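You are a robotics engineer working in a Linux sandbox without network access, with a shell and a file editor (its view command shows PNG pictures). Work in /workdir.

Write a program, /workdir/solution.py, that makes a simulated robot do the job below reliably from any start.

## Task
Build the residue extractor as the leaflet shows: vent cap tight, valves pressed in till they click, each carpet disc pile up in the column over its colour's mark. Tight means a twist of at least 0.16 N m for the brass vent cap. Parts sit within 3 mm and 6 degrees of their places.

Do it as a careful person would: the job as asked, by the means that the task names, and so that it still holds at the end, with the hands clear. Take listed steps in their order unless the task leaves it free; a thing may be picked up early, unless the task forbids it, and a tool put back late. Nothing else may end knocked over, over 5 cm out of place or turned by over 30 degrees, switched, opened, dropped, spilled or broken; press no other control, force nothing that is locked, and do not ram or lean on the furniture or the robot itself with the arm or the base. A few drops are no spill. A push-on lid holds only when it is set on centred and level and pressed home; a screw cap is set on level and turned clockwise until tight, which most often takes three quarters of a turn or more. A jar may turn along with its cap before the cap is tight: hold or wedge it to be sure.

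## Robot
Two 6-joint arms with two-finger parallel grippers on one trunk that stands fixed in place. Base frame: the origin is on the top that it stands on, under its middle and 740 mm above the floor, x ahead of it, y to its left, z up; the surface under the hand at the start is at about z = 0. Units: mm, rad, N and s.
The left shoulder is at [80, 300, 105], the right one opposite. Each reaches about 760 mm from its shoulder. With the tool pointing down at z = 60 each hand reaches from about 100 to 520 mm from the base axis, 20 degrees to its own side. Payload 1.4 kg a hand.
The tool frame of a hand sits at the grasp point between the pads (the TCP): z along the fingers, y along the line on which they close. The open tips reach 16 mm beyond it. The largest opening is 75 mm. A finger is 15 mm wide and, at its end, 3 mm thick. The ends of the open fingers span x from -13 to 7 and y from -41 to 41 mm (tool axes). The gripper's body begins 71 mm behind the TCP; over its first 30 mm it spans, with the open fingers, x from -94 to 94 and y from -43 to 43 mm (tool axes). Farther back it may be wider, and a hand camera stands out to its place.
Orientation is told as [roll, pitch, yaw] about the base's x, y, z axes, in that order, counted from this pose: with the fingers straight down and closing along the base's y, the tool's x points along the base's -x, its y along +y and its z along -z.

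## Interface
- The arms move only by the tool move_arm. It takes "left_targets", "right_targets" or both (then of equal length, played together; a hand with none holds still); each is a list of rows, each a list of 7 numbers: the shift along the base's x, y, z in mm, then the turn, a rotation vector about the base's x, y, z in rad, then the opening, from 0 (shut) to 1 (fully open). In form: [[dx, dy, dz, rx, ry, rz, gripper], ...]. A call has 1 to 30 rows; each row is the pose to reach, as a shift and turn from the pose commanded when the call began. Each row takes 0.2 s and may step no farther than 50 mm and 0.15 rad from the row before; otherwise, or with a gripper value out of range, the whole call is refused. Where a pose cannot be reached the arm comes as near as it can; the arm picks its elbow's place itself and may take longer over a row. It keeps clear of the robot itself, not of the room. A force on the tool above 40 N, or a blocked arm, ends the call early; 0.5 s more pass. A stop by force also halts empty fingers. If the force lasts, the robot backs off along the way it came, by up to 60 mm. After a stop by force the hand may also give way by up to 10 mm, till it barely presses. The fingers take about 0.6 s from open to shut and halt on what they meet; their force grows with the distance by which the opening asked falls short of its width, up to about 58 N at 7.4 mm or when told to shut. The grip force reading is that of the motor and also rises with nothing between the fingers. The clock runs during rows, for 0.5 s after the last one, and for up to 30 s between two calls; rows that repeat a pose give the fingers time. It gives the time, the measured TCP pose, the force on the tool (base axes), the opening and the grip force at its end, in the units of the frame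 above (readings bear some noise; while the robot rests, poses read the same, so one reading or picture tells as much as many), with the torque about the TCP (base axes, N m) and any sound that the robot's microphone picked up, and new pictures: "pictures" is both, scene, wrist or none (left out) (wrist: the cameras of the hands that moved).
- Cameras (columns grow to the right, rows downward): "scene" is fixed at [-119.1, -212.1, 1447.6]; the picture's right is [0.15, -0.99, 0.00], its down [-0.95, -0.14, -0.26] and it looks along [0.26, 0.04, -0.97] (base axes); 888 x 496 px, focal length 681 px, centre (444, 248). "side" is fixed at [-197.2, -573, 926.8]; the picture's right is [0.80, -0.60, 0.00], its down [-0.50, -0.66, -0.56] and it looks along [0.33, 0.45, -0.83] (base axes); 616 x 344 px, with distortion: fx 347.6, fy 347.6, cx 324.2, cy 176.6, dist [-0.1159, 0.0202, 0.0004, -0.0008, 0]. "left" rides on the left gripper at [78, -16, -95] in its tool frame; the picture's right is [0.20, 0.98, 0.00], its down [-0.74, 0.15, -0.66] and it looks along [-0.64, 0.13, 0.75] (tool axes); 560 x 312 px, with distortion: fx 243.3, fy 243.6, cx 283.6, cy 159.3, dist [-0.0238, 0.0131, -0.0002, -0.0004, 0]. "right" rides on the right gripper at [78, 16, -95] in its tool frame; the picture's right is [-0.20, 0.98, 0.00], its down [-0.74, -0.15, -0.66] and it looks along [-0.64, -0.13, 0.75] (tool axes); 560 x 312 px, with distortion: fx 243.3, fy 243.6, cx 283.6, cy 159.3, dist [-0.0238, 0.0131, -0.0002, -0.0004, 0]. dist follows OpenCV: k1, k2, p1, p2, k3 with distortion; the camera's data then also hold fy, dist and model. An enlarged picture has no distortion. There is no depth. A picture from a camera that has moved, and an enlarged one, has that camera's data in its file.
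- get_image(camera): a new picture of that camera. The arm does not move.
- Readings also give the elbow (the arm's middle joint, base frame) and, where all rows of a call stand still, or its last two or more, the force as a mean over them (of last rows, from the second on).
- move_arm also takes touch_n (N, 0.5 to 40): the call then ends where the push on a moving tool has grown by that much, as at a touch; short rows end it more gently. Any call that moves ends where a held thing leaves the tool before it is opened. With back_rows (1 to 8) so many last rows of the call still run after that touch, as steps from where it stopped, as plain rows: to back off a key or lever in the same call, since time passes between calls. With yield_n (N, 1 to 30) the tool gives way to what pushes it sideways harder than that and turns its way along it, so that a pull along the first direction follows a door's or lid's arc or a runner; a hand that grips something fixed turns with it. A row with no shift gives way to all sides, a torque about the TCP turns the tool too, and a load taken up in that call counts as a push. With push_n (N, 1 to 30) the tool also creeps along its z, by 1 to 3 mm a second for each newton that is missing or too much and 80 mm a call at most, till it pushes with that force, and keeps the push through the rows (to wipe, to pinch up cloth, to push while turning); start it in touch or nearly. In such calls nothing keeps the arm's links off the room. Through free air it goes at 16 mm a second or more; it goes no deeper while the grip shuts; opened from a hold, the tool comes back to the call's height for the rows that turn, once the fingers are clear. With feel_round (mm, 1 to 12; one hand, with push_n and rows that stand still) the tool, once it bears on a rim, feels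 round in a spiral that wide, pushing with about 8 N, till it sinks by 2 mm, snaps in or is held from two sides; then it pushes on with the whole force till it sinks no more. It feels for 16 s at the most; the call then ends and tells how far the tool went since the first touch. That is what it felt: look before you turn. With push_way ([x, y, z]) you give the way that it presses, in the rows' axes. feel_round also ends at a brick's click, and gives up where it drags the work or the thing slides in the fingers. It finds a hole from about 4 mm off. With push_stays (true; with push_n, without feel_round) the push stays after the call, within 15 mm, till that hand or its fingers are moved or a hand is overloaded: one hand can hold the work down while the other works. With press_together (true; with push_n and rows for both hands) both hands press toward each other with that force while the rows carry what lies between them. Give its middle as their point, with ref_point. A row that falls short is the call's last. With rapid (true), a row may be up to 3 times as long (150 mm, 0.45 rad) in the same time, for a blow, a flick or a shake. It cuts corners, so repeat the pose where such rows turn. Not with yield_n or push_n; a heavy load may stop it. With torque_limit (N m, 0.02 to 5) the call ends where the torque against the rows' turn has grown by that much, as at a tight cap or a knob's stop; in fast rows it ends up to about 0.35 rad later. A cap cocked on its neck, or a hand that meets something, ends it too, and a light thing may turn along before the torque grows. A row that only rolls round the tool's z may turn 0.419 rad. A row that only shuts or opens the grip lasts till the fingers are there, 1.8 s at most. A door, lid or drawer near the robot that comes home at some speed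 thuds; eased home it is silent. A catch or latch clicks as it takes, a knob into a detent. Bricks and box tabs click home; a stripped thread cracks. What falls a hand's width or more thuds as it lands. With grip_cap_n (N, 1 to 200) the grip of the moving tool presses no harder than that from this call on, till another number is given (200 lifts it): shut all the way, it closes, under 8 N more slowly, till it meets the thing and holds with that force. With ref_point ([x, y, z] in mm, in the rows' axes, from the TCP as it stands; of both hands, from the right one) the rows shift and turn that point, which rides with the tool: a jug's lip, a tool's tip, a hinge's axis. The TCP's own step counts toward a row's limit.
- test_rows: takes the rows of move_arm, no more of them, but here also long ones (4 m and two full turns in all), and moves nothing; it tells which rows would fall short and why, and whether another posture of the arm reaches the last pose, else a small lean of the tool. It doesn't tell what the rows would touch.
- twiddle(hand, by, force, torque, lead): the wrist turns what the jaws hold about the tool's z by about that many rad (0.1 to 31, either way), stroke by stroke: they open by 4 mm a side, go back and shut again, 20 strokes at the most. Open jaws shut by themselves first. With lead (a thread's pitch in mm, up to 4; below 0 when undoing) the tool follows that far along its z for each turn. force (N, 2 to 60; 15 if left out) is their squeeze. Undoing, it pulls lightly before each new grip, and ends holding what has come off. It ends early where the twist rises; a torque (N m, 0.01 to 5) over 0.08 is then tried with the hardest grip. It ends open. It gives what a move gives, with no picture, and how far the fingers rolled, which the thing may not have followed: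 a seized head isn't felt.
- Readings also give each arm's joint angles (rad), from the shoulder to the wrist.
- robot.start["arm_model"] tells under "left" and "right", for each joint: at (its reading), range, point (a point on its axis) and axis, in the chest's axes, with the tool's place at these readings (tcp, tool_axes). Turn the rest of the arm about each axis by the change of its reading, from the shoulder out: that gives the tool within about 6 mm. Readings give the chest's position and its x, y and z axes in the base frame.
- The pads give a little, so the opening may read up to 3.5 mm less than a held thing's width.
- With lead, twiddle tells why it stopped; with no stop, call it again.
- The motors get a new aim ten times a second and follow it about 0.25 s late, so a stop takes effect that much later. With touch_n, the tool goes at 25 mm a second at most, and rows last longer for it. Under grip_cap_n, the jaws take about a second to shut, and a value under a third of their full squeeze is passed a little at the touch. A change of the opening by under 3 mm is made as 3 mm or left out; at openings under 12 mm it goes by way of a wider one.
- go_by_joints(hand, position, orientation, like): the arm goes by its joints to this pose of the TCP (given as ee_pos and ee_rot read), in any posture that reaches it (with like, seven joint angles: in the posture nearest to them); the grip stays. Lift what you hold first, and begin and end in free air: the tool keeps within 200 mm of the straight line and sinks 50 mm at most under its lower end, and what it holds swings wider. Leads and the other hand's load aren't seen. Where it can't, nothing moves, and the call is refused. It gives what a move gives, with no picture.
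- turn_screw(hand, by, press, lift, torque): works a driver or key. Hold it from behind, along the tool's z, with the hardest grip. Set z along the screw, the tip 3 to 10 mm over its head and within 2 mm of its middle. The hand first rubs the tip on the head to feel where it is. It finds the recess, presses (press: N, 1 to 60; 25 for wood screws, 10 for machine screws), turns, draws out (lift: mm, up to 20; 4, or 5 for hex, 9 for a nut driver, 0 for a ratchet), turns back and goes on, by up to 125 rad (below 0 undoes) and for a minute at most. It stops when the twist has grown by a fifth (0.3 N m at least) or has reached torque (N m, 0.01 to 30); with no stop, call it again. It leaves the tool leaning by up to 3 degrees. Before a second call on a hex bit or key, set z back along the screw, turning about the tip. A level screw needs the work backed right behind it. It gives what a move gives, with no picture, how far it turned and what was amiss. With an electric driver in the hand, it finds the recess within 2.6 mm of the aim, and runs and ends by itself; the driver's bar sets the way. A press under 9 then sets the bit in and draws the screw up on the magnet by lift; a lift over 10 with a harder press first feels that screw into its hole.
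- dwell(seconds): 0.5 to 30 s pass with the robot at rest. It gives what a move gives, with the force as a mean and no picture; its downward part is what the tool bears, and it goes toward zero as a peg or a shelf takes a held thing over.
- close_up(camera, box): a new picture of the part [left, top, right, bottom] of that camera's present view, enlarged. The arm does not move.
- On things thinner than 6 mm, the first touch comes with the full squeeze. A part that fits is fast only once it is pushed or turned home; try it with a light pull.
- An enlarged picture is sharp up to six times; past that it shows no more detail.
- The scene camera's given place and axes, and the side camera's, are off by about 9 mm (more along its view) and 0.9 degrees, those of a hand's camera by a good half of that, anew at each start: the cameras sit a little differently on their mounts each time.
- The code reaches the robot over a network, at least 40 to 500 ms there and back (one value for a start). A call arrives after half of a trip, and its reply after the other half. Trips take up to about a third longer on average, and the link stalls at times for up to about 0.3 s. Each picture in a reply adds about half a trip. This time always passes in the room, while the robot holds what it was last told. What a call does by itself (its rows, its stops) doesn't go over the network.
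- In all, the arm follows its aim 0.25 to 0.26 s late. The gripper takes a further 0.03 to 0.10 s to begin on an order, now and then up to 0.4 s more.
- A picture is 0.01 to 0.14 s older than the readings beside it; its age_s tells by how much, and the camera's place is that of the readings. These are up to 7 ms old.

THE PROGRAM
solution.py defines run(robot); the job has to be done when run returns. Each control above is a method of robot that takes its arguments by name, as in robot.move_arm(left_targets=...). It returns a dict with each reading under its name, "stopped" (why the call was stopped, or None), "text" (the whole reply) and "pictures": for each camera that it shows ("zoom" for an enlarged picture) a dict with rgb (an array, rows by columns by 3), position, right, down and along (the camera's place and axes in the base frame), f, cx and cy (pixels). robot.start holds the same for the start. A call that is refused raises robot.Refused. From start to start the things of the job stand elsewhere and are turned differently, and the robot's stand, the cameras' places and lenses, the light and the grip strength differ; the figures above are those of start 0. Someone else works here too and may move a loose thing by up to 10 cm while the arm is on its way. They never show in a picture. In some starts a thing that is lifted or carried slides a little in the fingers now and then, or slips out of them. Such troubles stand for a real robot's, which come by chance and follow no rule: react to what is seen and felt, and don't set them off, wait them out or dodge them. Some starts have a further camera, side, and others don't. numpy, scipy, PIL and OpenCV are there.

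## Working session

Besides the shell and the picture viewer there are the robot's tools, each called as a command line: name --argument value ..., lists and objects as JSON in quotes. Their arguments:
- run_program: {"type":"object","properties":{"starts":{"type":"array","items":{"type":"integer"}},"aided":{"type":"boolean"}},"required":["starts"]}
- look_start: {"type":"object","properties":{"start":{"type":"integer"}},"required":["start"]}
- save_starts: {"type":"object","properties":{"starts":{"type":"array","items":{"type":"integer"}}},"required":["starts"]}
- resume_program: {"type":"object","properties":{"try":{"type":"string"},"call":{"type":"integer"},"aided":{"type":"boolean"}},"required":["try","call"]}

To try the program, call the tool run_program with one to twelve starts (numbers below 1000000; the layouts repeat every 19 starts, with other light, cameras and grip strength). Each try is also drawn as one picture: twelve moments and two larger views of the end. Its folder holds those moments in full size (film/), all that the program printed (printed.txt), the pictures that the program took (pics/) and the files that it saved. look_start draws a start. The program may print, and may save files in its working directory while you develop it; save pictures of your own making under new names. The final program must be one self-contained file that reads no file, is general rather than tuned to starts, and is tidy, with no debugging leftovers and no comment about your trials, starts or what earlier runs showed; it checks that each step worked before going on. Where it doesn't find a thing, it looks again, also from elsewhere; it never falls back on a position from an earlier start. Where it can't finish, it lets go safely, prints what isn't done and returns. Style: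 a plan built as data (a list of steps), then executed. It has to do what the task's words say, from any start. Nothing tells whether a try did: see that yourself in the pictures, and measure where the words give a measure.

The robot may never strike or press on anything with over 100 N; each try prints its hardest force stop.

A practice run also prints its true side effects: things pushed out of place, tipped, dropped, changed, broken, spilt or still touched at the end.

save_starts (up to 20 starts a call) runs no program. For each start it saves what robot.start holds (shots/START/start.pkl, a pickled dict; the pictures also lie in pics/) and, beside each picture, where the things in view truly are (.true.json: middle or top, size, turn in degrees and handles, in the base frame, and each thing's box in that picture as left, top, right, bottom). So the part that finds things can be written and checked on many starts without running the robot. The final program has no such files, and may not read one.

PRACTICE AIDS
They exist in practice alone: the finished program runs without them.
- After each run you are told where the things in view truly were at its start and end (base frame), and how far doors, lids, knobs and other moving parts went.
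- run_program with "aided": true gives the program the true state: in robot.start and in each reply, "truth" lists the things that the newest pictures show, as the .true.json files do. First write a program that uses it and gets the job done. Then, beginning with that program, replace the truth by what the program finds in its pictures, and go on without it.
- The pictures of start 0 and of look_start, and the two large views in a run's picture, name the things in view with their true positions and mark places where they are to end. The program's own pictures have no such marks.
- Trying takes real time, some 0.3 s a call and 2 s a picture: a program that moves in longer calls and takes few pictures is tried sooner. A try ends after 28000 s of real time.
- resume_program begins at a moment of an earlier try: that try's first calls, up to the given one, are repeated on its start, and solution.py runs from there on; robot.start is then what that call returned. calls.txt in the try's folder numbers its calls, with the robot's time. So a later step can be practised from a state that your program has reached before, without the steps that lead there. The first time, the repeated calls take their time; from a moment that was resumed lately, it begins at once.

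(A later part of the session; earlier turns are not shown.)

```bash
cd /workdir/src; cat p11_carry.py p12_work.py
```

```text
# ------------------------------------------------------ planning grips and carries

@dataclass(frozen=True)
class Hold:
    """A place on a part's axis where the pads can bear, and how the tool may lean there."""
    width: float
    span: tuple
    heights: tuple
    leans: range
    depths: tuple = (12.5, 9.0)
    spin: float = 0.0
    cost: float = 0.0


HOLDS = {
    "cap": [Hold(27.4, (0, 15), (10,), range(-144, 150, 8)), Hold(27.4, (0, 15), (5,), range(112, 250, 8))],
    "vial": [Hold(22, (0, 56), (50, 45), range(-56, 100, 8))],
    "valve": [Hold(19, (11, 34), (27, 23), range(-96, 140, 8))],
    "column": [Hold(28.8, (54.6, CUP_RIM), (60.5,), range(-96, 140, 8))],
    "disc": [Hold(19.5, (0, 13), (10, 7), range(-144, 150, 8), (13.5, 11.5)),
             Hold(20.9, (0, 13), (4.5, 2.5), range(112, 250, 8), (13.5, 11.5))],
    "rack": [Hold(5.6, (30, 61.7), (53,), range(-32, 48, 8), (9.0,), spin=np.pi / 2),
             Hold(26.8, (30, 61.7), (53,), range(-32, 48, 8), (9.0,), cost=0.6)],
    "lid": [Hold(27.6, (13.5, 27.7), (22, 24), range(-32, 48, 8), (12.5, 10.5))],
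}
STEADY_TILTS = {"valve": (90,), "column": (82,), "vial": (0,), "disc": (0, 90), "cap": (0, 90)}
TRIP_COST, MOST_TRIPS, LIFT = 1.5, 3, 40.0


@dataclass
class Grip:
    """The tool's pose in the frame of the part that it holds, at a height on the part's axis."""
    pose: np.ndarray
    width: float
    height: float
    cost: float = 0.0

    @property
    def lean(self):
        return angle_between(self.pose[:3, 2], -UP)


def pad_contact(tool, hold):
    """The length of the held axis that lies on the pads, allowing for a miss."""
    x, _, z = carry(inverse(tool), np.outer(np.arange(*hold.span, 0.5), UP)).T
    return min(0.5 * np.sum((z + dz < FINGER_TIP) & (z + dz > -8) & (x + dx < FINGER_FRONT)
                            & (x + dx > np.maximum(finger_back(z + dz), -13)))
               for dx, dz in ((1.2, 0), (-1.2, 0), (0, 1.2)))


@lru_cache(maxsize=None)
def grips_of(kind):
    grips, solids = [], SHAPES[kind].solids
    for hold in HOLDS[kind]:
        for height, lean, depth in itertools.product(hold.heights, hold.leans, hold.depths):
            pad = (max(-3, (FINGER_FRONT + finger_back(depth)) / 2), 0, depth)
            tool = (frame(UP * height) @ turn(2, hold.spin) @ turn(1, -math.radians(lean))
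                    @ frame(axes=FINGERS_DOWN) @ inverse(frame(pad)))
            body = np.vstack([finger_balls(round(hold.width + 8)), palm_balls(1), palm_balls(-1)])
            contact = pad_contact(tool, hold)
            if contact >= 3.5 and solids.clearance(carry_balls(tool, body)) > 1:
                grips.append(Grip(tool, hold.width, height, hold.cost + 0.08 * max(0, 12 - contact)))
    return grips


def equivalents(kind, pose):
    """The poses in which a part fills the same place; of a lying one, some have their y level."""
    if kind not in RESTING_TILTS:
        return pose @ np.array([turn(2, 0), turn(2, np.pi)])
    if abs(pose[2, 2]) < 0.97:
        pose = pose @ turn(2, math.atan2(pose[2, 1], pose[2, 0]))
    spins = range(0, 360, 15) if abs(pose[2, 2]) > 0.5 else (0, 15, 165, 180, 195, 345)
    return pose @ np.array([turn(2, math.radians(spin)) for spin in spins])


def turned_like(kind, pose, model):
    """Among the poses that fill the same place as a part's, the one turned most like a model."""
    if kind in RESTING_TILTS:
        return frame(pose[:3, 3], swing(model[:3, 2], pose[:3, 2]) @ model[:3, :3])
    return pose if pose[:3, 0] @ model[:3, 0] > 0 else pose @ turn(2, np.pi)


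@dataclass
class Stance:
    """The tool at a part, the height from which it comes down, and the fingers' opening."""
    cost: float = math.inf
    tool: np.ndarray = None
    part: np.ndarray = None
    rise: float = 0.0
    opening: float = 0.0

    @property
    def above(self):
        return shifted(self.tool, UP * self.rise)


class Berth:
    """The ways in which one arm can hold a part at a place, and come straight up off it.

    The place is a list of poses, any of which will do at its price. The cost
    of a grip is a lower bound until its stance has been worked out.
    """

    def __init__(self, space, grips, poses, prices=0.0, rise=LIFT, gaps=(8.0, 4.0)):
        self.space, self.grips, self.poses, self.rise, self.gaps = space, grips, poses, rise, gaps
        self.tools = poses @ np.array([grip.pose for grip in grips])[:, None]
        joints, above = (solve_joints(space.side, shifted(self.tools, UP * height)) for height in (0, rise))
        self.rough = np.maximum(posture_cost(joints), posture_cost(above)) + prices
        tips = finger_balls(round(grips[-1].width + 2 * gaps[-1]))[:20] + [0, 0, 0, 0.8]
        balls = np.vstack([tips, palm_balls(space.side) + [0, 0, 0, 2]])
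        lowest = (self.tools[..., 2, :3] @ balls[:, :3].T - balls[:, 3]).min(-1) + self.tools[..., 2, 3]
        self.rough[(lowest < 0) | (np.abs(above - joints).max(-1) > 1.0)] = math.inf
        self.costs, self.stances = self.rough.min(1), {}

    def stance(self, index):
        if index not in self.stances:
            best = Stance()
            for pose in np.argsort(self.rough[index])[:40]:
                for rank, gap in enumerate(self.gaps):
                    cost = self.rough[index, pose] + 0.5 * rank
                    if cost < best.cost - 0.15:
                        stance = Stance(cost, self.tools[index, pose], self.poses[pose], self.rise,
                                        self.grips[index].width + 2 * gap)
                        stance.cost += 3.0 * crowding(self.space, stance)
                        best = stance if stance.cost < best.cost else best
            self.stances[index], self.costs[index] = best, best.cost
        return self.stances[index]

    def ban(self, index):
        self.stances[index], self.costs[index] = Stance(), math.inf


def crowding(space, stance, least=0.8):
    """From 0 with ample room around the way down to 1 with none; infinite if it is blocked."""
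    room = 9.0
    for height in (0, *spaced([0], [stance.rise], 12)[:, 0]):
        joints = solve_joints(space.side, shifted(stance.tool, UP * height))
        if joint_room(joints) < 0:
            return math.inf
        room = space.clearance(joints, stance.opening, limit=room, floor=False)
        if room < least:
            return math.inf
    return (1 - room / 9) ** 2


def free_spots(cell, kind, count=10, away=()):
    """Places on the bare table, among the known things, at which a part can be set down."""
    solids = Solids.join([STAND] + [thing.solids for thing in cell.things if not thing.held])
    spots = SPOTS[norm(SPOTS - [280, 0, 0], axis=1) < 560]
    room = np.min([solids.heights(spots + UP * z).max(0).min(0) for z in (4, 40)], axis=0) - SHAPES[kind].radius
    known = ConvexHull([thing.centre[:2] for thing in cell.things]).equations
    outside = np.maximum(0, (spots[:, :2] @ known[:, :2].T + known[:, 2]).max(1))
    costs = np.abs(spots - [280, 0, 0]) @ [1 / 300, 1 / 250, 0] - np.minimum(room, 50) / 25 + outside / 40
    costs[(room < 10) | (outside > 90)] = math.inf
    for point in away:
        costs[norm(spots[:, :2] - point[:2], axis=1) < 90 + SHAPES[kind].radius] = math.inf
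    found = []
    while len(found) < count and costs.min() < math.inf:
        found.append(spots[np.argmin(costs)])
        costs[norm(spots - found[-1], axis=1) < 70] = math.inf
    return found


def shelves(cell, kind, away=()):
    """Where a part can be left on the table: how it rests, and poses and prices for letting go."""
    found = []
    for spot, tilt in itertools.product(free_spots(cell, kind, away=away), STEADY_TILTS.get(kind, (0,))):
        leans, risk = (0, -5, 5, -10, 10) if tilt else (0,), 0.6 if tilt and kind in ("disc", "cap") else 0.0
        for yaw in np.arange(8 if tilt else 1 if kind in RESTING_TILTS else 4) * np.pi / 4:
            poses = [equivalents(kind, shifted(resting(kind, tilt + lean, yaw), spot)) for lean in leans]
            found.append((poses[0], np.vstack(poses), np.repeat(np.abs(leans) / 12 + risk, len(poses[0]))))
    return found


@dataclass
class Trip:
    """One hand's trip with a part, which ends at its goal or, short of that, on the table."""
    hand: Hand
    thing: Thing
    grip: Grip
    take: Stance
    put: Stance
    final: bool


class Relay:
    """Finds how the hands get one of some like parts to a goal, if need be by way of the table.

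    The goal makes berths of a space and the grips; without one, any free place will do.
    """

    def __init__(self, cell, things, goal=None, away=()):
        self.cell, self.things, self.goal, self.away = cell, things, goal, away
        self.kind, self.grips = things[0].kind, grips_of(things[0].kind)
        self.spaces = [self.space(hand, things if len(things) == 1 else ()) for hand in cell.hands]
        self.takes = [[Berth(self.space(hand, [thing]), self.grips, equivalents(self.kind, thing.pose))
                       for thing in things] for hand in cell.hands]
        self.puts = [[goal(space, self.grips)] if goal else [] for space in self.spaces]

    def space(self, hand, without):
        return Space(self.cell, hand, without, postures=[self.cell.parking(self.cell.other(hand))])

    def first_trip(self):
        cost, trip = self.search() if self.goal else (math.inf, None)
        if cost > TRIP_COST + 3.5:
            for rests, poses, prices in shelves(self.cell, self.kind, self.away):
                for space, takes, puts in zip(self.spaces, self.takes, self.puts):
                    takes.append(Berth(space, self.grips, rests))
                    puts.append(Berth(space, self.grips, poses, prices, gaps=(6.0, 3.0)))
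            cost, trip = self.search()
        return trip

    def cheapest(self):
        """The cheapest legs by the costs known so far, each as hand, grip and two berths."""
        takes, puts = (np.array([[berth.costs for berth in row] for row in rows]) for rows in (self.takes, self.puts))
        sources, goals = len(self.things), 1 if self.goal else puts.shape[1]
        reached = np.r_[np.zeros(sources), np.full(takes.shape[1] - sources, math.inf)]
        trail = []
        for _ in range(MOST_TRIPS if self.goal else 1):
            held = reached[:, None] + takes
            total = held.min(1, keepdims=True) + puts + [grip.cost + TRIP_COST for grip in self.grips]
            reached = np.r_[np.full(sources, math.inf), total.min((0, 2))[goals:]]
            trail.append((held, total))
        del trail[1 + int(np.argmin([total[:, :goals].min() for _, total in trail])):]
        place = int(np.argmin(trail[-1][1].min((0, 2))[:goals]))
        cost, legs = trail[-1][1][:, place].min(), []
        for held, total in reversed(trail) if cost < math.inf else ():
            hand, grip = np.unravel_index(np.argmin(total[:, place]), total[:, place].shape)
            origin = int(np.argmin(held[hand, :, grip]))
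            legs.insert(0, (hand, grip, self.takes[hand][origin], self.puts[hand][place]))
            place = origin - sources + goals
        return cost, legs

    def search(self):
        """The cost of the best relay that holds up to a closer check, and its first trip."""
        best, detours = (math.inf, None), 0
        for _ in range(1500):
            bound, legs = self.cheapest() if self.puts[0] else (math.inf, [])
            cost = sum(TRIP_COST + self.grips[grip].cost + take.stance(grip).cost + put.stance(grip).cost
                       for _, grip, take, put in legs) if legs else math.inf
            best = min(best, (cost, legs), key=lambda item: item[0])
            if best[0] > bound + 0.3:
                continue
            if not best[1] or detours > 10:
                break
            hand, grip, take, put = best[1][0]
            trip = Trip(self.cell.hands[hand], self.things[self.takes[hand].index(take)], self.grips[grip],
                        take.stance(grip), put.stance(grip), bool(self.goal) and len(best[1]) == 1)
            blocked = self.blocked_berth(trip, take, put)
            if not blocked:
                return best[0], trip
            blocked.ban(grip)
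            best, detours = (math.inf, None), detours + 1
        return math.inf, None

    def blocked_berth(self, trip, take, put):
        """The berth, if any, to which there is no path through the air."""
        hand, load = trip.hand, carry_balls(inverse(trip.grip.pose), trip.thing.shape.balls)
        start, end = (solve_joints(hand.side, stance.above) for stance in (trip.take, trip.put))
        if self.space(hand, ()).route(hand.joints, start, max(hand.opening, trip.take.opening)) is None:
            return take
        return put if take.space.route(start, end, trip.grip.width, load) is None else None
# ------------------------------------------------------------ handling the parts

SQUEEZES = {"rack": 45, "lid": 50, "disc": 10}
IN_FINGERS = [1.2, 0.4, 1.2, 0.015, 0.05, 0.015]
SLIDE = [2.0, 0.1, 2.0, 0.005, 0.06, 0.005]


class Porter:
    """Picks parts up and sets them down, and gets the hands out of trouble."""

    def __init__(self, scout):
        self.scout, self.cell = scout, scout.cell

    def look(self, names, things, points, margin=12.0):
        """Fits things in enlarged pictures of some points, and returns those that were seen."""
        views = [self.cell.zoom(name, points, margin) for name in names]
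        return {thing for view in views for thing in things if self.cell.observe(view, thing)}

    def reach(self, hand, thing, grip, stance):
        """Brings the open fingers down around a part, and returns its pose as the grip takes it."""
        cell = self.cell
        cell.park(cell.other(hand))
        cell.travel(hand, solve_joints(hand.side, stance.above), stance.opening)
        if thing.parent:
            cell.take_bearings(cell.picture(hand.name))
            self.look([hand.name], [thing.parent, thing], thing.points, 25)
        else:
            self.scout.recheck(hand, thing)
        part = turned_like(thing.kind, thing.pose, stance.part)
        change = twist_between(stance.part, part, thing.centre)
        stance = replace(stance, tool=part @ grip.pose)
        if thing not in cell.things or norm(change[:3]) > 20 or norm(change[3:]) > 0.3:
            raise Trouble(f"the {thing.kind} is no longer where it was")
        if crowding(Space(cell, hand, [thing]), stance, 0.0) == math.inf or self.lowest(stance) < -0.5:
            raise Trouble(f"there is no room for the fingers at the {thing.kind}")
        hand.glide(hand.line(stance.above, stance.tool))
        return self.centre_on(hand, thing, grip, part)

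    @staticmethod
    def lowest(stance):
        balls = carry_balls(stance.tool, finger_balls(round(stance.opening)))
        return (balls[:, 2] - balls[:, 3]).min()

    def centre_on(self, hand, thing, grip, part):
        """Steers the fingers, which are around a part already, to their exact place on it."""
        def miss():
            place = hand.pose[:3, 3]
            return place, twist_between(hand.pose, turned_like(thing.kind, thing.pose, part) @ grip.pose, place)

        points = thing.points if thing.small else carry(hand.pose, [(0, 45, 25), (0, -45, 25), (0, 0, -10)])
        if thing not in self.look([hand.name], [thing], points):
            self.look([hand.name], [thing], points, 40)
        if norm(miss()[1][:3]) > 8:
            raise Trouble(f"the fingers have missed the {thing.kind}")
        hand.steer(miss, np.diag([1.2, 1.2, 1.0, 25, 25, 25]))
        return turned_like(thing.kind, thing.pose, part)

    def pinch(self, hand, thing, grip, squeeze):
        hand.set_fingers(0, squeeze)
        if not -5 < hand.opening - grip.width < 3:
            raise Trouble(f"the fingers did not close on the {thing.kind} as they should")

    def pick(self, trip):
        hand, thing, grip = trip.hand, trip.thing, trip.grip
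        part = self.reach(hand, thing, grip, trip.take)
        self.pinch(hand, thing, grip, SQUEEZES.get(thing.kind, 20))
        local = inverse(hand.pose) @ part
        hold, across = carry(local, UP * grip.height), local[:3, :3] @ grip.pose[:3, 1]
        centring = np.r_[0, -hold[1], 0, rotation_vector(swing(across, [0, 1, 0]))]
        thing.put(hand.pose @ nudged(local, centring, hold), IN_FINGERS, hand.wrist)
        hand.load, hand.load_width = thing, grip.width
        hand.glide(hand.line(shifted(hand.pose, UP * trip.take.rise)), hold=1)

    def bring(self, hand, stance):
        """Carries the load to above a stance, and allows for its having slid on the way."""
        self.cell.travel(hand, solve_joints(hand.side, stance.above))
        if hand.opening < hand.load_width - 6:
            raise Trouble(f"the {hand.load.kind} has slipped out of the fingers")
        self.cell.filter.loosen(hand.load.slot, SLIDE)

    def move_load(self, hand, goal, **options):
        """Moves the load in a straight line to a pose."""
        tool = turned_like(hand.load.kind, goal, hand.load.pose) @ inverse(hand.load.local)
        hand.glide(hand.line(tool, step=6.0), **options)

    def let_go(self, hand, stance):
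        hand.set_fingers(stance.opening)
        hand.load, hand.load_width = None, 0.0

    def withdraw(self, hand, rise):
        hand.glide(hand.line(shifted(hand.pose, UP * rise)), hold=2)

    def set_down(self, hand, stance):
        cell, thing = self.cell, hand.load
        self.bring(hand, stance)
        cell.take_bearings(cell.picture(hand.name))
        self.look([hand.name], [thing], thing.points)
        self.move_load(hand, shifted(stance.part, -UP), free=False)
        self.let_go(hand, stance)
        thing.put(*settled(thing))
        self.withdraw(hand, stance.rise)
        self.scout.confirm(hand.name, thing, SURE_MERIT)

    def set_aside(self, hand):
        """Puts the load on a free place of the table, held as it is."""
        cell, thing = self.cell, hand.load
        cell.park(cell.other(hand))
        grip, space = Grip(inverse(thing.local), hand.load_width, 0.0), Space(cell, hand)
        load = carry_balls(thing.local, thing.shape.balls)
        berths = [Berth(space, [grip], poses, prices, gaps=(6.0, 3.0)) for _, poses, prices in shelves(cell, thing.kind)]
        stances = [berth.stance(0) for berth in sorted(berths, key=lambda berth: berth.costs[0])[:20]]
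        for stance in sorted(stances, key=lambda stance: stance.cost)[:6]:
            if stance.cost < math.inf and space.route(hand.joints, solve_joints(hand.side, stance.above), grip.width, load):
                return self.set_down(hand, stance)
        raise Trouble(f"there is no place to put the {thing.kind} down")

    def back_off(self, hand):
        """Raises a hand till it and its load are clear of everything."""
        space, rise = Space(self.cell, hand), 0.0
        load = hand.load and carry_balls(hand.load.local, hand.load.shape.balls)
        while (rise < 100 and joint_room(solve_joints(hand.side, shifted(hand.pose, UP * (rise + 10)))) > 0.03
               and space.clearance(solve_joints(hand.side, shifted(hand.pose, UP * rise)), hand.opening, load) < 12):
            rise += 10
        if rise:
            hand.glide(hand.line(shifted(hand.pose, UP * rise)), free=False)

    def write_off(self, hand):
        """Notes that the load is gone, most likely to somewhere under the hand."""
        thing, hand.load, hand.load_width = hand.load, None, 0.0
        thing.put(*settled(thing))
        self.scout.forget(thing)
        self.scout.doubt(thing.centre, 80)

    def recover(self):
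        """Leaves both hands empty and clear of everything."""
        for hand in self.cell.hands:
            if hand.load:
                hand.set_fingers(0)
            if hand.load and hand.opening < max(hand.load_width - 6, 2):
                self.write_off(hand)
            if not hand.load and hand.grip == 0:
                hand.set_fingers(hand.opening + 12)
            self.back_off(hand)
        for hand in self.cell.hands:
            if hand.load:
                self.set_aside(hand)


def settled(thing):
    """The pose in which a part would come to rest on the table under it, and its sigmas."""
    pose, place = thing.pose, thing.centre * [1, 1, 0]
    tilt = min(RESTING_TILTS.get(thing.kind, (0,)),
               key=lambda tilt: abs(tilt - math.degrees(angle_between(pose[:3, 2], UP))))
    x, y, _ = pose[:3, 2 if tilt % 180 else 0]
    return shifted(resting(thing.kind, tilt, math.atan2(y, x)), place), [3, 3, 0.25, 0.015, 0.015, 0.08]
```

```bash
cd /workdir/src; cat p13_fit.py p14_plan.py; cat ../dev/d2.py
```

```text
# ---------------------------------------------------------------- assembling

HOVER, NEAR = 14.0, 3.0
TWIST_WANTED = 0.2


@dataclass(frozen=True)
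class Seat:
    """Where a part goes: in at a point of the part in another seat, or of the base.

    The fingers let go at one depth under that point, and the part sits within a range of depths.
    """
    kind: str
    on: "Seat"
    entry: tuple
    let_go: float
    depths: tuple
    push: float = 0.0
    pile: str = None

    def rests_on(self, other):
        return self == other or bool(self.on) and self.on.rests_on(other)


class Fitter:
    """Puts the parts into their seats and fastens them."""

    def __init__(self, scout):
        self.scout, self.cell, self.porter = scout, scout.cell, Porter(scout)
        self.filled, self.fastened = {}, set()

    def supports(self, seat):
        """The things under a seat, from the base upward."""
        return self.supports(seat.on) + [self.filled[seat.on]] if seat.on else self.cell.all_of("base")

    def entry(self, seat, depth=0.0):
        return self.supports(seat)[-1].pose @ frame(np.subtract(seat.entry, UP * depth))

    def placing(self, seat, thing):
        """How far a part is off the axis of its seat, how much it leans, and how deep it is in."""
        local = inverse(turned_like(seat.kind, self.entry(seat), thing.pose)) @ thing.pose
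        return norm(local[:2, 3]), norm(rotation_vector(local[:3, :3])), -local[2, 3]

    def sits(self, seat, thing, depths):
        aside, lean, depth = self.placing(seat, thing)
        return aside < 2.5 and lean < (0.1 if thing.small else 0.035) and depths[0] < depth < depths[1]

    def vacate(self, seat):
        for other in [other for other in self.filled if other.rests_on(seat)]:
            thing = self.filled.pop(other)
            self.fastened.discard(other)
            if other != seat and thing in self.cell.things:
                self.scout.forget(thing)

    def candidates(self, seat):
        """The parts that could go into a seat; one that sits badly in it comes first."""
        things = self.cell.all_of(seat.kind)
        if seat.pile:
            names = name_piles([thing.pile for thing in things])
            things = [thing for thing, name in zip(things, names) if name == seat.pile]
        things = [thing for thing in things if thing not in self.filled.values()]
        return [thing for thing in things if thing.parent] or things

    def install(self, seat):
        """Makes one trip toward getting a part into a seat."""
        if not self.candidates(seat):
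            self.scout.complete()
        things = self.candidates(seat)
        if not things:
            raise Trouble(f"no {seat.kind} was found")
        poses = equivalents(seat.kind, self.entry(seat, seat.let_go))
        base = self.supports(seat)[0]
        in_tank = max(0.0, carry(base.pose, UP * TANK_RIM)[2] - self.entry(seat)[2, 3])
        rise = seat.let_go + HOVER + in_tank
        trip = Relay(self.cell, things, lambda space, grips: Berth(space, grips, poses, 0, rise, (5.0, 2.5))).first_trip()
        trip = trip or self.clearing_trip(things)
        self.porter.pick(trip)
        if trip.final:
            self.insert(trip.hand, seat, trip.put)
        else:
            self.porter.set_down(trip.hand, trip.put)

    def clearing_trip(self, things):
        """A trip that takes a neighbour away from parts that cannot be got at."""
        def gap(other):
            return min(other.solids.clearance(carry_balls(thing.pose, thing.shape.balls), 90)
                       for thing in things if thing is not other)

        others = [other for other in self.cell.all_of(*HOLDS) if not other.parent and [other] != things]
        for other in sorted(others, key=gap)[:4]:
            trip = gap(other) < 90 and Relay(self.cell, [other], away=[thing.centre for thing in things]).first_trip()
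            if trip:
                return trip
        for thing in things:
            self.scout.doubt(thing.centre, 40)
        raise Trouble(f"no way was found to bring a {things[0].kind} to its place")

    def watchers(self, hand, seat, stance):
        """Brings the free hand's camera to look at a seat from the side; names the cameras to use."""
        cell, helper, entry = self.cell, self.cell.other(hand), self.entry(seat)
        own = unit(hand.camera.pose[:3, 3] - entry[:3, 3])
        rim = hand.load.shape.balls[hand.load.shape.balls[:, 2] < 10, :3]
        targets = carry(entry, rim[::1 + len(rim) // 16] + UP * NEAR)
        postures = [hand.joints, solve_joints(hand.side, stance.tool)]
        if cell.face(helper, targets, lambda joints, ways: 4 * (ways @ own) ** 2, postures):
            return [hand.name, helper.name]
        return [hand.name, *cell.fixed]

    def look_at(self, names, seat, thing, margin=12.0):
        points = np.vstack([thing.points, carry(self.entry(seat), [(16, 16, 0), (-16, -16, 0), (0, 0, -14)])])
        return self.porter.look(names, [*self.supports(seat)[-2:], thing], points, margin)

    def insert(self, hand, seat, stance):
        """Carries the load to its seat, steers it in under two cameras' eyes, and lets go."""
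        cell, porter, thing, support = self.cell, self.porter, hand.load, self.supports(seat)[-1]
        porter.bring(hand, stance)
        names = self.watchers(hand, seat, stance)
        cell.filter.loosen(support.slot, np.multiply(support.sigmas, 0.3 if support.parent else 0))
        for name in names:
            cell.take_bearings(cell.picture(name))
        self.check_load(hand, names, seat, stance)
        if self.placing(seat, thing)[2] < -2 * HOVER:
            porter.move_load(hand, self.entry(seat, -HOVER))
        for _ in range(4):
            self.line_up(hand, names, seat)
            if self.enter(hand, names, seat):
                break
            porter.move_load(hand, shifted(thing.pose, UP * 6), free=False)
            cell.filter.loosen(thing.slot, SLIDE)
        else:
            raise Trouble(f"the {seat.kind} would not go in")
        if seat.push:
            self.bear_down(hand, thing, [seat.push / 2, seat.push])
        elif seat.let_go > 5:
            porter.move_load(hand, self.entry(seat, seat.let_go), free=False)
        porter.let_go(hand, stance)
        depth = seat.let_go if seat.push else np.mean(seat.depths)
        spread = 0.04 if thing.small else 0.015
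        thing.put(turned_like(seat.kind, self.entry(seat, depth), thing.pose), [1, 1, 3, spread, spread, 0.01], support)
        porter.withdraw(hand, max(stance.rise, 25))
        if not self.verify(names, seat, thing, seat.depths):
            raise Trouble(f"the {seat.kind} does not sit right")
        self.filled[seat] = thing

    def check_load(self, hand, names, seat, stance):
        """Checks that the right part is in the hand, held so that it can go in, and its seat is there."""
        thing, support = hand.load, self.supports(seat)[-1]
        seen = self.look_at(names, seat, thing, 25)
        if support not in seen:
            raise Trouble(f"the {support.kind} was not seen under the {seat.kind}")
        if thing not in seen:
            raise Trouble(f"the {seat.kind} has shifted in the fingers")
        if seat.pile:
            self.scout.note_pile(self.cell.zoom(hand.name, thing.points, 40), thing)
            if thing not in self.candidates(seat):
                raise Trouble(f"the disc in the hand is not the {seat.pile} one")
        goal = turned_like(seat.kind, self.entry(seat, seat.let_go), thing.pose)
        if crowding(Space(self.cell, hand), replace(stance, tool=goal @ inverse(thing.local)), -0.5) == math.inf:
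            raise Trouble(f"the {seat.kind} has slid too far in the fingers")

    def shoulder_swing(self, hand):
        """The twist of the load's foot for each mm that the shoulder alone raises it."""
        twist = joint_twists(hand.side, hand.joints, hand.load.pose[:3, 3])[:, 1]
        return twist / twist[2], 1 / twist[2]

    def line_up(self, hand, names, seat):
        """Steers the load to just over its seat, from where the shoulder alone can lower it in."""
        thing, swing_up = hand.load, self.shoulder_swing(hand)[0]

        def miss():
            entry, foot = turned_like(seat.kind, self.entry(seat), thing.pose), thing.pose[:3, 3]
            return foot, twist_between(thing.pose, nudged(entry, swing_up * NEAR, entry[:3, 3]), foot)

        tolerances = (0.35, 0.35, 1.3, 0.03, 0.03, 0.1) if thing.small else (0.35, 0.35, 1.3, 0.01, 0.01, 0.004)
        scales = (np.eye(6) - np.outer(swing_up - np.eye(6)[2], np.eye(6)[2])) / np.c_[tolerances].T
        for _ in range(6):
            hand.steer(miss, scales)
            self.look_at(names, seat, thing)
            if np.abs(scales @ miss()[1]).max() < 1.4:
                break

    def enter(self, hand, names, seat):
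        """Lowers the load into the mouth of its seat, and looks whether it went in."""
        thing = hand.load
        drop = min(seat.let_go + 1, 5.0) - self.placing(seat, thing)[2]
        goal = hand.joints - np.eye(6)[1] * drop * self.shoulder_swing(hand)[1]
        hand.glide(spaced(hand.joints, goal, 0.008), free=False)
        self.cell.filter.loosen(thing.slot, np.multiply(SLIDE, 0.5))
        hand.wrist.loosen()
        self.look_at(names, seat, thing)
        aside, lean, depth = self.placing(seat, thing)
        return depth > (0.6 if seat.push else 2.0) and aside < 2 and lean < (0.12 if thing.small else 0.04)

    def bear_down(self, hand, thing, forces):
        """Pushes a gripped part down with growing force, till it clicks or the last force is reached."""
        cell, joints = self.cell, hand.joints
        rest, foot = hand.rest_aim, carry(inverse(hand.pose), thing.pose[:3, 3])
        per_newton, last, cell.sounds = hand.bias(joints, -UP, foot), 0.0, ""
        for force in forces:
            hand.send([rest + per_newton * level for level in ((last + force) / 2, force, force)])
            last = force
            if "snap" in cell.sounds or "click" in cell.sounds:
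                break
        hand.send([rest + per_newton * last * share for share in (1.1, 1.1, 0.7, 0.3)])
        hand.send([hand.rest_aim])

    def verify(self, names, seat, thing, depths):
        """Looks, if need be from other sides, whether a part sits in its seat."""
        cell, seen = self.cell, False
        for attempt in range(3):
            if attempt:
                hand = self.scout.visit(thing.centre, thing.sights[-3:])
                names = [hand.name] if hand else cell.fixed
                cell.filter.loosen(thing.slot, [0.5, 0.5, 2, 0.02, 0.02, 0.005])
            if thing in self.look_at(names, seat, thing, 20):
                seen = True
                if self.sits(seat, thing, depths):
                    return True
        if not seen:
            self.scout.forget(thing)
        return False

    def check_fastened(self, hand, seat, depths):
        """Counts a part as fastened if it is as deep as that takes it; else checks that it still sits."""
        thing = self.filled[seat]
        if self.verify([hand.name], seat, thing, depths):
            self.fastened.add(seat)
            return
        if thing not in self.cell.things or not self.sits(seat, thing, seat.depths):
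            self.vacate(seat)
        raise Trouble(f"the {seat.kind} is not home")

    def press_home(self, seat):
        """Grips a valve from above and pushes it down till it clicks."""
        cell, thing, choices = self.cell, self.filled[seat], []
        grips = [grip for grip in grips_of(seat.kind) if grip.lean < 1]
        for hand in cell.hands:
            space = Space(cell, hand, [thing], postures=[cell.parking(cell.other(hand))])
            berth = Berth(space, grips, equivalents(seat.kind, thing.pose), 0, 30.0, (7.0, 4.0))
            costs = berth.costs + [grip.cost + 4 * grip.lean ** 2 for grip in grips]
            choices += [(costs[index] - berth.rough[index].min() + berth.stance(index).cost, hand, grips[index],
                         berth.stance(index)) for index in np.argsort(costs)[:6] if costs[index] < math.inf]
        cost, hand, grip, stance = min(choices, key=lambda choice: choice[0], default=(math.inf, *[None] * 3))
        if cost == math.inf:
            raise Trouble("no hand can get over the valve")
        self.porter.reach(hand, thing, grip, stance)
        self.porter.pinch(hand, thing, grip, 60)
        self.bear_down(hand, thing, (6, 12, 18, 22, 25, 28, 31))
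        hand.set_fingers(stance.opening)
        home = turned_like(seat.kind, self.entry(seat, VALVE_SPIGOT), thing.pose)
        thing.put(home, [0.5, 0.5, 3, 0.02, 0.02, 0.01], thing.parent)
        self.porter.withdraw(hand, stance.rise)
        self.check_fastened(hand, seat, (VALVE_SPIGOT - 1.8, VALVE_SPIGOT + 3))

    def best_stroke(self, cap):
        """The hand, grip and turns of the cap (clockwise) for the longest stroke with little lean."""
        cell, best = self.cell, (-math.inf, None, None, None)
        angles = np.arange(0, -4 * np.pi, -np.pi / 24)
        spins = np.array([turn(2, angle) for angle in angles])
        for grip, hand in itertools.product(sorted(grips_of("cap"), key=lambda grip: grip.lean), cell.hands):
            penalty = 2 * grip.lean + grip.cost
            if grip.lean > 1 or 3.3 - penalty < best[0]:
                continue
            space = Space(cell, hand, [cap], postures=[cell.parking(cell.other(hand))])
            tools = frame(cap.pose[:3, 3]) @ spins @ grip.pose
            joints, above = (solve_joints(hand.side, shifted(tools, UP * height)) for height in (0, 25))
            good = (joint_room(joints) > 0.2) & (joint_room(above) > 0.05)
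            good[good] = [space.clearance(each, grip.width + 14) > 3 for each in joints[good]]
            for first in np.flatnonzero(good[:48]):
                count = min(26, int(np.argmin(np.r_[good[first:], False])))
                score = count * np.pi / 24 - penalty - posture_cost(joints[first:first + count]).mean()
                if count > 4 and score > best[0]:
                    best = (score, hand, grip, spins[first:first + count])
        if not best[1]:
            raise Trouble("no hand can turn the cap")
        return best[1:]

    def screw_tight(self, seat):
        """Turns the cap stroke by stroke, till the twist has grown enough and the pads slip on it."""
        cell, porter, cap = self.cell, self.porter, self.filled[seat]
        hand, grip, spins = self.best_stroke(cap)
        start = frame(cap.pose[:3, 3]) @ spins[0]
        stance = Stance(0.0, start @ grip.pose, start, 25.0, grip.width + 14)
        porter.reach(hand, cap, grip, stance)
        squeeze, twists, turned = 22.0, [], 0.0
        while len(twists) < 2 or twists[-1] - min(twists) < TWIST_WANTED:
            if turned > 45:
                raise Trouble("the cap does not get tight")
            porter.pinch(hand, cap, grip, squeeze + max(0.0, turned - 22))
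            twists.append(self.stroke(hand, cap, grip, spins))
            turned += len(spins) * np.pi / 24
            hand.set_fingers(stance.opening)
            cell.filter.loosen(cap.slot, [0.1, 0.1, 1.0, 0.01, 0.01, 0])
            hand.glide(solve_joints(hand.side, frame(cap.pose[:3, 3]) @ spins[::-1] @ grip.pose))
            self.look_at([hand.name], seat, cap, 25)
            porter.centre_on(hand, cap, grip, start)
        porter.withdraw(hand, stance.rise)
        self.check_fastened(hand, seat, (9.5, 13))

    def stroke(self, hand, cap, grip, spins):
        """One clockwise stroke under a light push. Returns the twist (N m) toward its end."""
        path, twists = solve_joints(hand.side, frame(cap.pose[:3, 3]) @ spins @ grip.pose), []
        for piece in np.split(path[1:], [len(path) // 2]):
            hand.glide(piece, hold=2, free=False, force=-3 * UP, relax=False)
            rates = np.linalg.solve(joint_twists(hand.side, hand.joints, cap.centre), np.r_[0, 0, 0, -UP])
            lag = hand.aim - hand.wrist.joints - np.where(rates > 0, hand.leads[1], hand.leads[0])
            twists.append(float(lag * hand.STIFFNESS @ rates) / 1000)
        hand.send([hand.rest_aim])
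        return max(twists)
# ------------------------------------------------------------------- the job

MOST_TROUBLES, MOST_TRIES = 40, 12


@dataclass(frozen=True)
class Step:
    """A skill of the fitter, to be used on a seat till it is filled or, for fastening, fast."""
    title: str
    skill: object
    seat: Seat

    def is_done(self, fitter):
        return self.seat in (fitter.filled if self.skill is Fitter.install else fitter.fastened)


def make_plan(marks):
    """The leaflet's steps in their order, for the colours that are marked at the stations."""
    cap = Seat("cap", None, STUB, 9, (5, 13))
    rack = Seat("rack", None, (0, 0, TANK_RIM), TANK_RIM - DECK + 1, (70, 74.5))
    vials = [Seat("vial", rack, (x, 0, RACK_RIM), 15, (19, 24)) for x in STATIONS]
    lid = Seat("lid", None, (0, 0, TANK_RIM), LID_LIP + 1, (5, 10))
    valves = [Seat("valve", lid, (x, 0, PORT_TOP), 3, (1, 14), push=6) for x in STATIONS]
    columns = [Seat("column", valve, (0, 0, VALVE_TOP), 13, (10.5, 15.5)) for valve in valves]
    discs = [Seat("disc", column, (0, 0, CUP_RIM), 3.5, (9, 14), pile=mark) for column, mark in zip(columns, marks)]
    plan = [Step("set the vent cap on", Fitter.install, cap), Step("screw the vent cap tight", Fitter.screw_tight, cap),
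            Step("put the rack into the tank", Fitter.install, rack)]
    plan += [Step(f"put vial {n} into the rack", Fitter.install, vial) for n, vial in enumerate(vials, 1)]
    plan += [Step("put the lid on", Fitter.install, lid)]
    for n, valve in enumerate(valves, 1):
        plan += [Step(f"set valve {n} on its port", Fitter.install, valve),
                 Step(f"press valve {n} home", Fitter.press_home, valve)]
    plan += [Step(f"put column {n} into its valve", Fitter.install, column) for n, column in enumerate(columns, 1)]
    return plan + [Step(f"put the {disc.pile} disc into its column", Fitter.install, disc) for disc in discs]


class Job:
    """Works through the plan, and after any trouble tidies up, looks again and goes on."""

    def __init__(self, robot):
        self.cell = Cell(robot)
        self.scout = Scout(self.cell)
        self.fitter = Fitter(self.scout)
        self.plan, self.tries, self.troubles, self.tidy = [], {}, 0, True

    def open_steps(self):
        return [step for step in self.plan if not step.is_done(self.fitter)]

    def advance(self):
        """Does the next thing that is due, and tells whether there is any sense in going on."""
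        if not self.tidy:
            self.fitter.porter.recover()
            self.tidy = True
        if not self.plan:
            self.scout.survey()
            self.plan = make_plan(self.scout.read_marks())
        if self.scout.unsettled:
            self.scout.complete()
        step = next(iter(self.open_steps()), None)
        self.tries[step] = self.tries.get(step, 0) + 1
        if step is None or self.tries[step] > MOST_TRIES:
            return False
        step.skill(self.fitter, step.seat)
        return True

    def work(self):
        while self.troubles < MOST_TROUBLES:
            try:
                if not self.advance():
                    break
            except Trouble as trouble:
                print("Trouble:", trouble)
                self.troubles, self.tidy = self.troubles + 1, False

    def finish(self):
        """Empties the hands, parks the arms and says what is left undone."""
        for action in (self.fitter.porter.recover, *(partial(self.cell.park, hand) for hand in self.cell.hands)):
            try:
                action()
            except Trouble as trouble:
                print("Trouble:", trouble)
        left = [step.title for step in self.open_steps()] if self.plan else ["the whole job"]
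        print("Not done: " + "; ".join(left) if left else "The extractor is built.")


def run(robot):
    job = Job(robot)
    try:
        job.work()
    finally:
        job.finish()
from d1 import *
import d1
traced(S.Scout,'recheck','complete','doubt'); traced(S.Scout,'read_marks',result=True)
traced(S.Porter,'set_down','set_aside','back_off','write_off','recover')
traced(S.Fitter,'insert','line_up','clearing_trip'); traced(S.Fitter,'enter','verify','stroke','watchers',result=True)
def wrap(cls,name):
    def deco(g):
        fn=getattr(cls,name); setattr(cls,name,functools.wraps(fn)(lambda *a,**k:g(fn,*a,**k)))
    return deco
def deg(v): return np.degrees(v).round(1)
@wrap(S.Porter,'pick')
def _(fn,self,t):
    say('  PICK',t.hand,t.thing,'final' if t.final else 'to '+fmt(t.put.part),'lean',round(math.degrees(t.grip.lean)),'h',t.grip.height,'cost',t.take.cost,t.put.cost); return fn(self,t)
@wrap(S.Porter,'pinch')
def _(fn,self,h,t,g,sq):
    try: return fn(self,h,t,g,sq)
    finally: say('    pinch',h.opening,'of',g.width,'F',d1.TAP.last.get(h.name+'_finger_force'))
@wrap(S.Hand,'steer')
def _(fn,self,miss,scales,*a):
    e=miss()[1]; n=d1.TAP.n; r=fn(self,miss,scales,*a); f=miss()[1]; say('    steer',e[:3].round(1),deg(e[3:]),'->',f[:3].round(1),'in',d1.TAP.n-n); return r
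@wrap(S.Fitter,'look_at')
def _(fn,self,names,seat,t,*a):
    r=fn(self,names,seat,t,*a); a_,l,d=self.placing(seat,t); say('    placing',t.kind,'aside',a_,'lean',math.degrees(l),'depth',d,'seen',[x.kind for x in r]); return r
@wrap(S.Fitter,'bear_down')
def _(fn,self,h,t,forces):
    p=h.pose; r=fn(self,h,t,forces); say('    pushed',(h.pose-p)[:3,3],self.cell.sounds); return r
@wrap(S.Job,'advance')
def _(fn,self):
    T=d1.TAP; os.makedirs('cp',exist_ok=True)
    if self.plan:
        pickle.dump(self,open(f'cp/{T.n:04d}.pkl','wb'))
        if not hasattr(T,'cmp'): T.cmp=1; say('missing',self.scout.missing()); compare(self.cell,start_number())
        say('=====',next((s.title for s in self.open_steps()),'END'),'cpu',time.process_time())
        if STOP(self): return False
    try:
        if not self.plan:
            if not self.tidy: self.fitter.porter.recover(); self.tidy=True
            self.scout.survey(); self.plan=make_plan(self.scout.read_marks()); return True
        return fn(self)
    except Trouble as e: say('  TROUBLE',str(e)); raise
STOP=lambda job:False
def go(robot,resume=None,finish=True):
    tap=Tap(robot)
    try:
        if resume: job=pickle.load(open(resume,'rb')); job.cell.robot=tap; tap.cmp=1
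        else: job=Job(tap)
        try: job.work()
        finally:
            if finish: job.finish()
    except Exception: say(traceback.format_exc()); print(traceback.format_exc()[-300:])
    finally: tap.dump()
```

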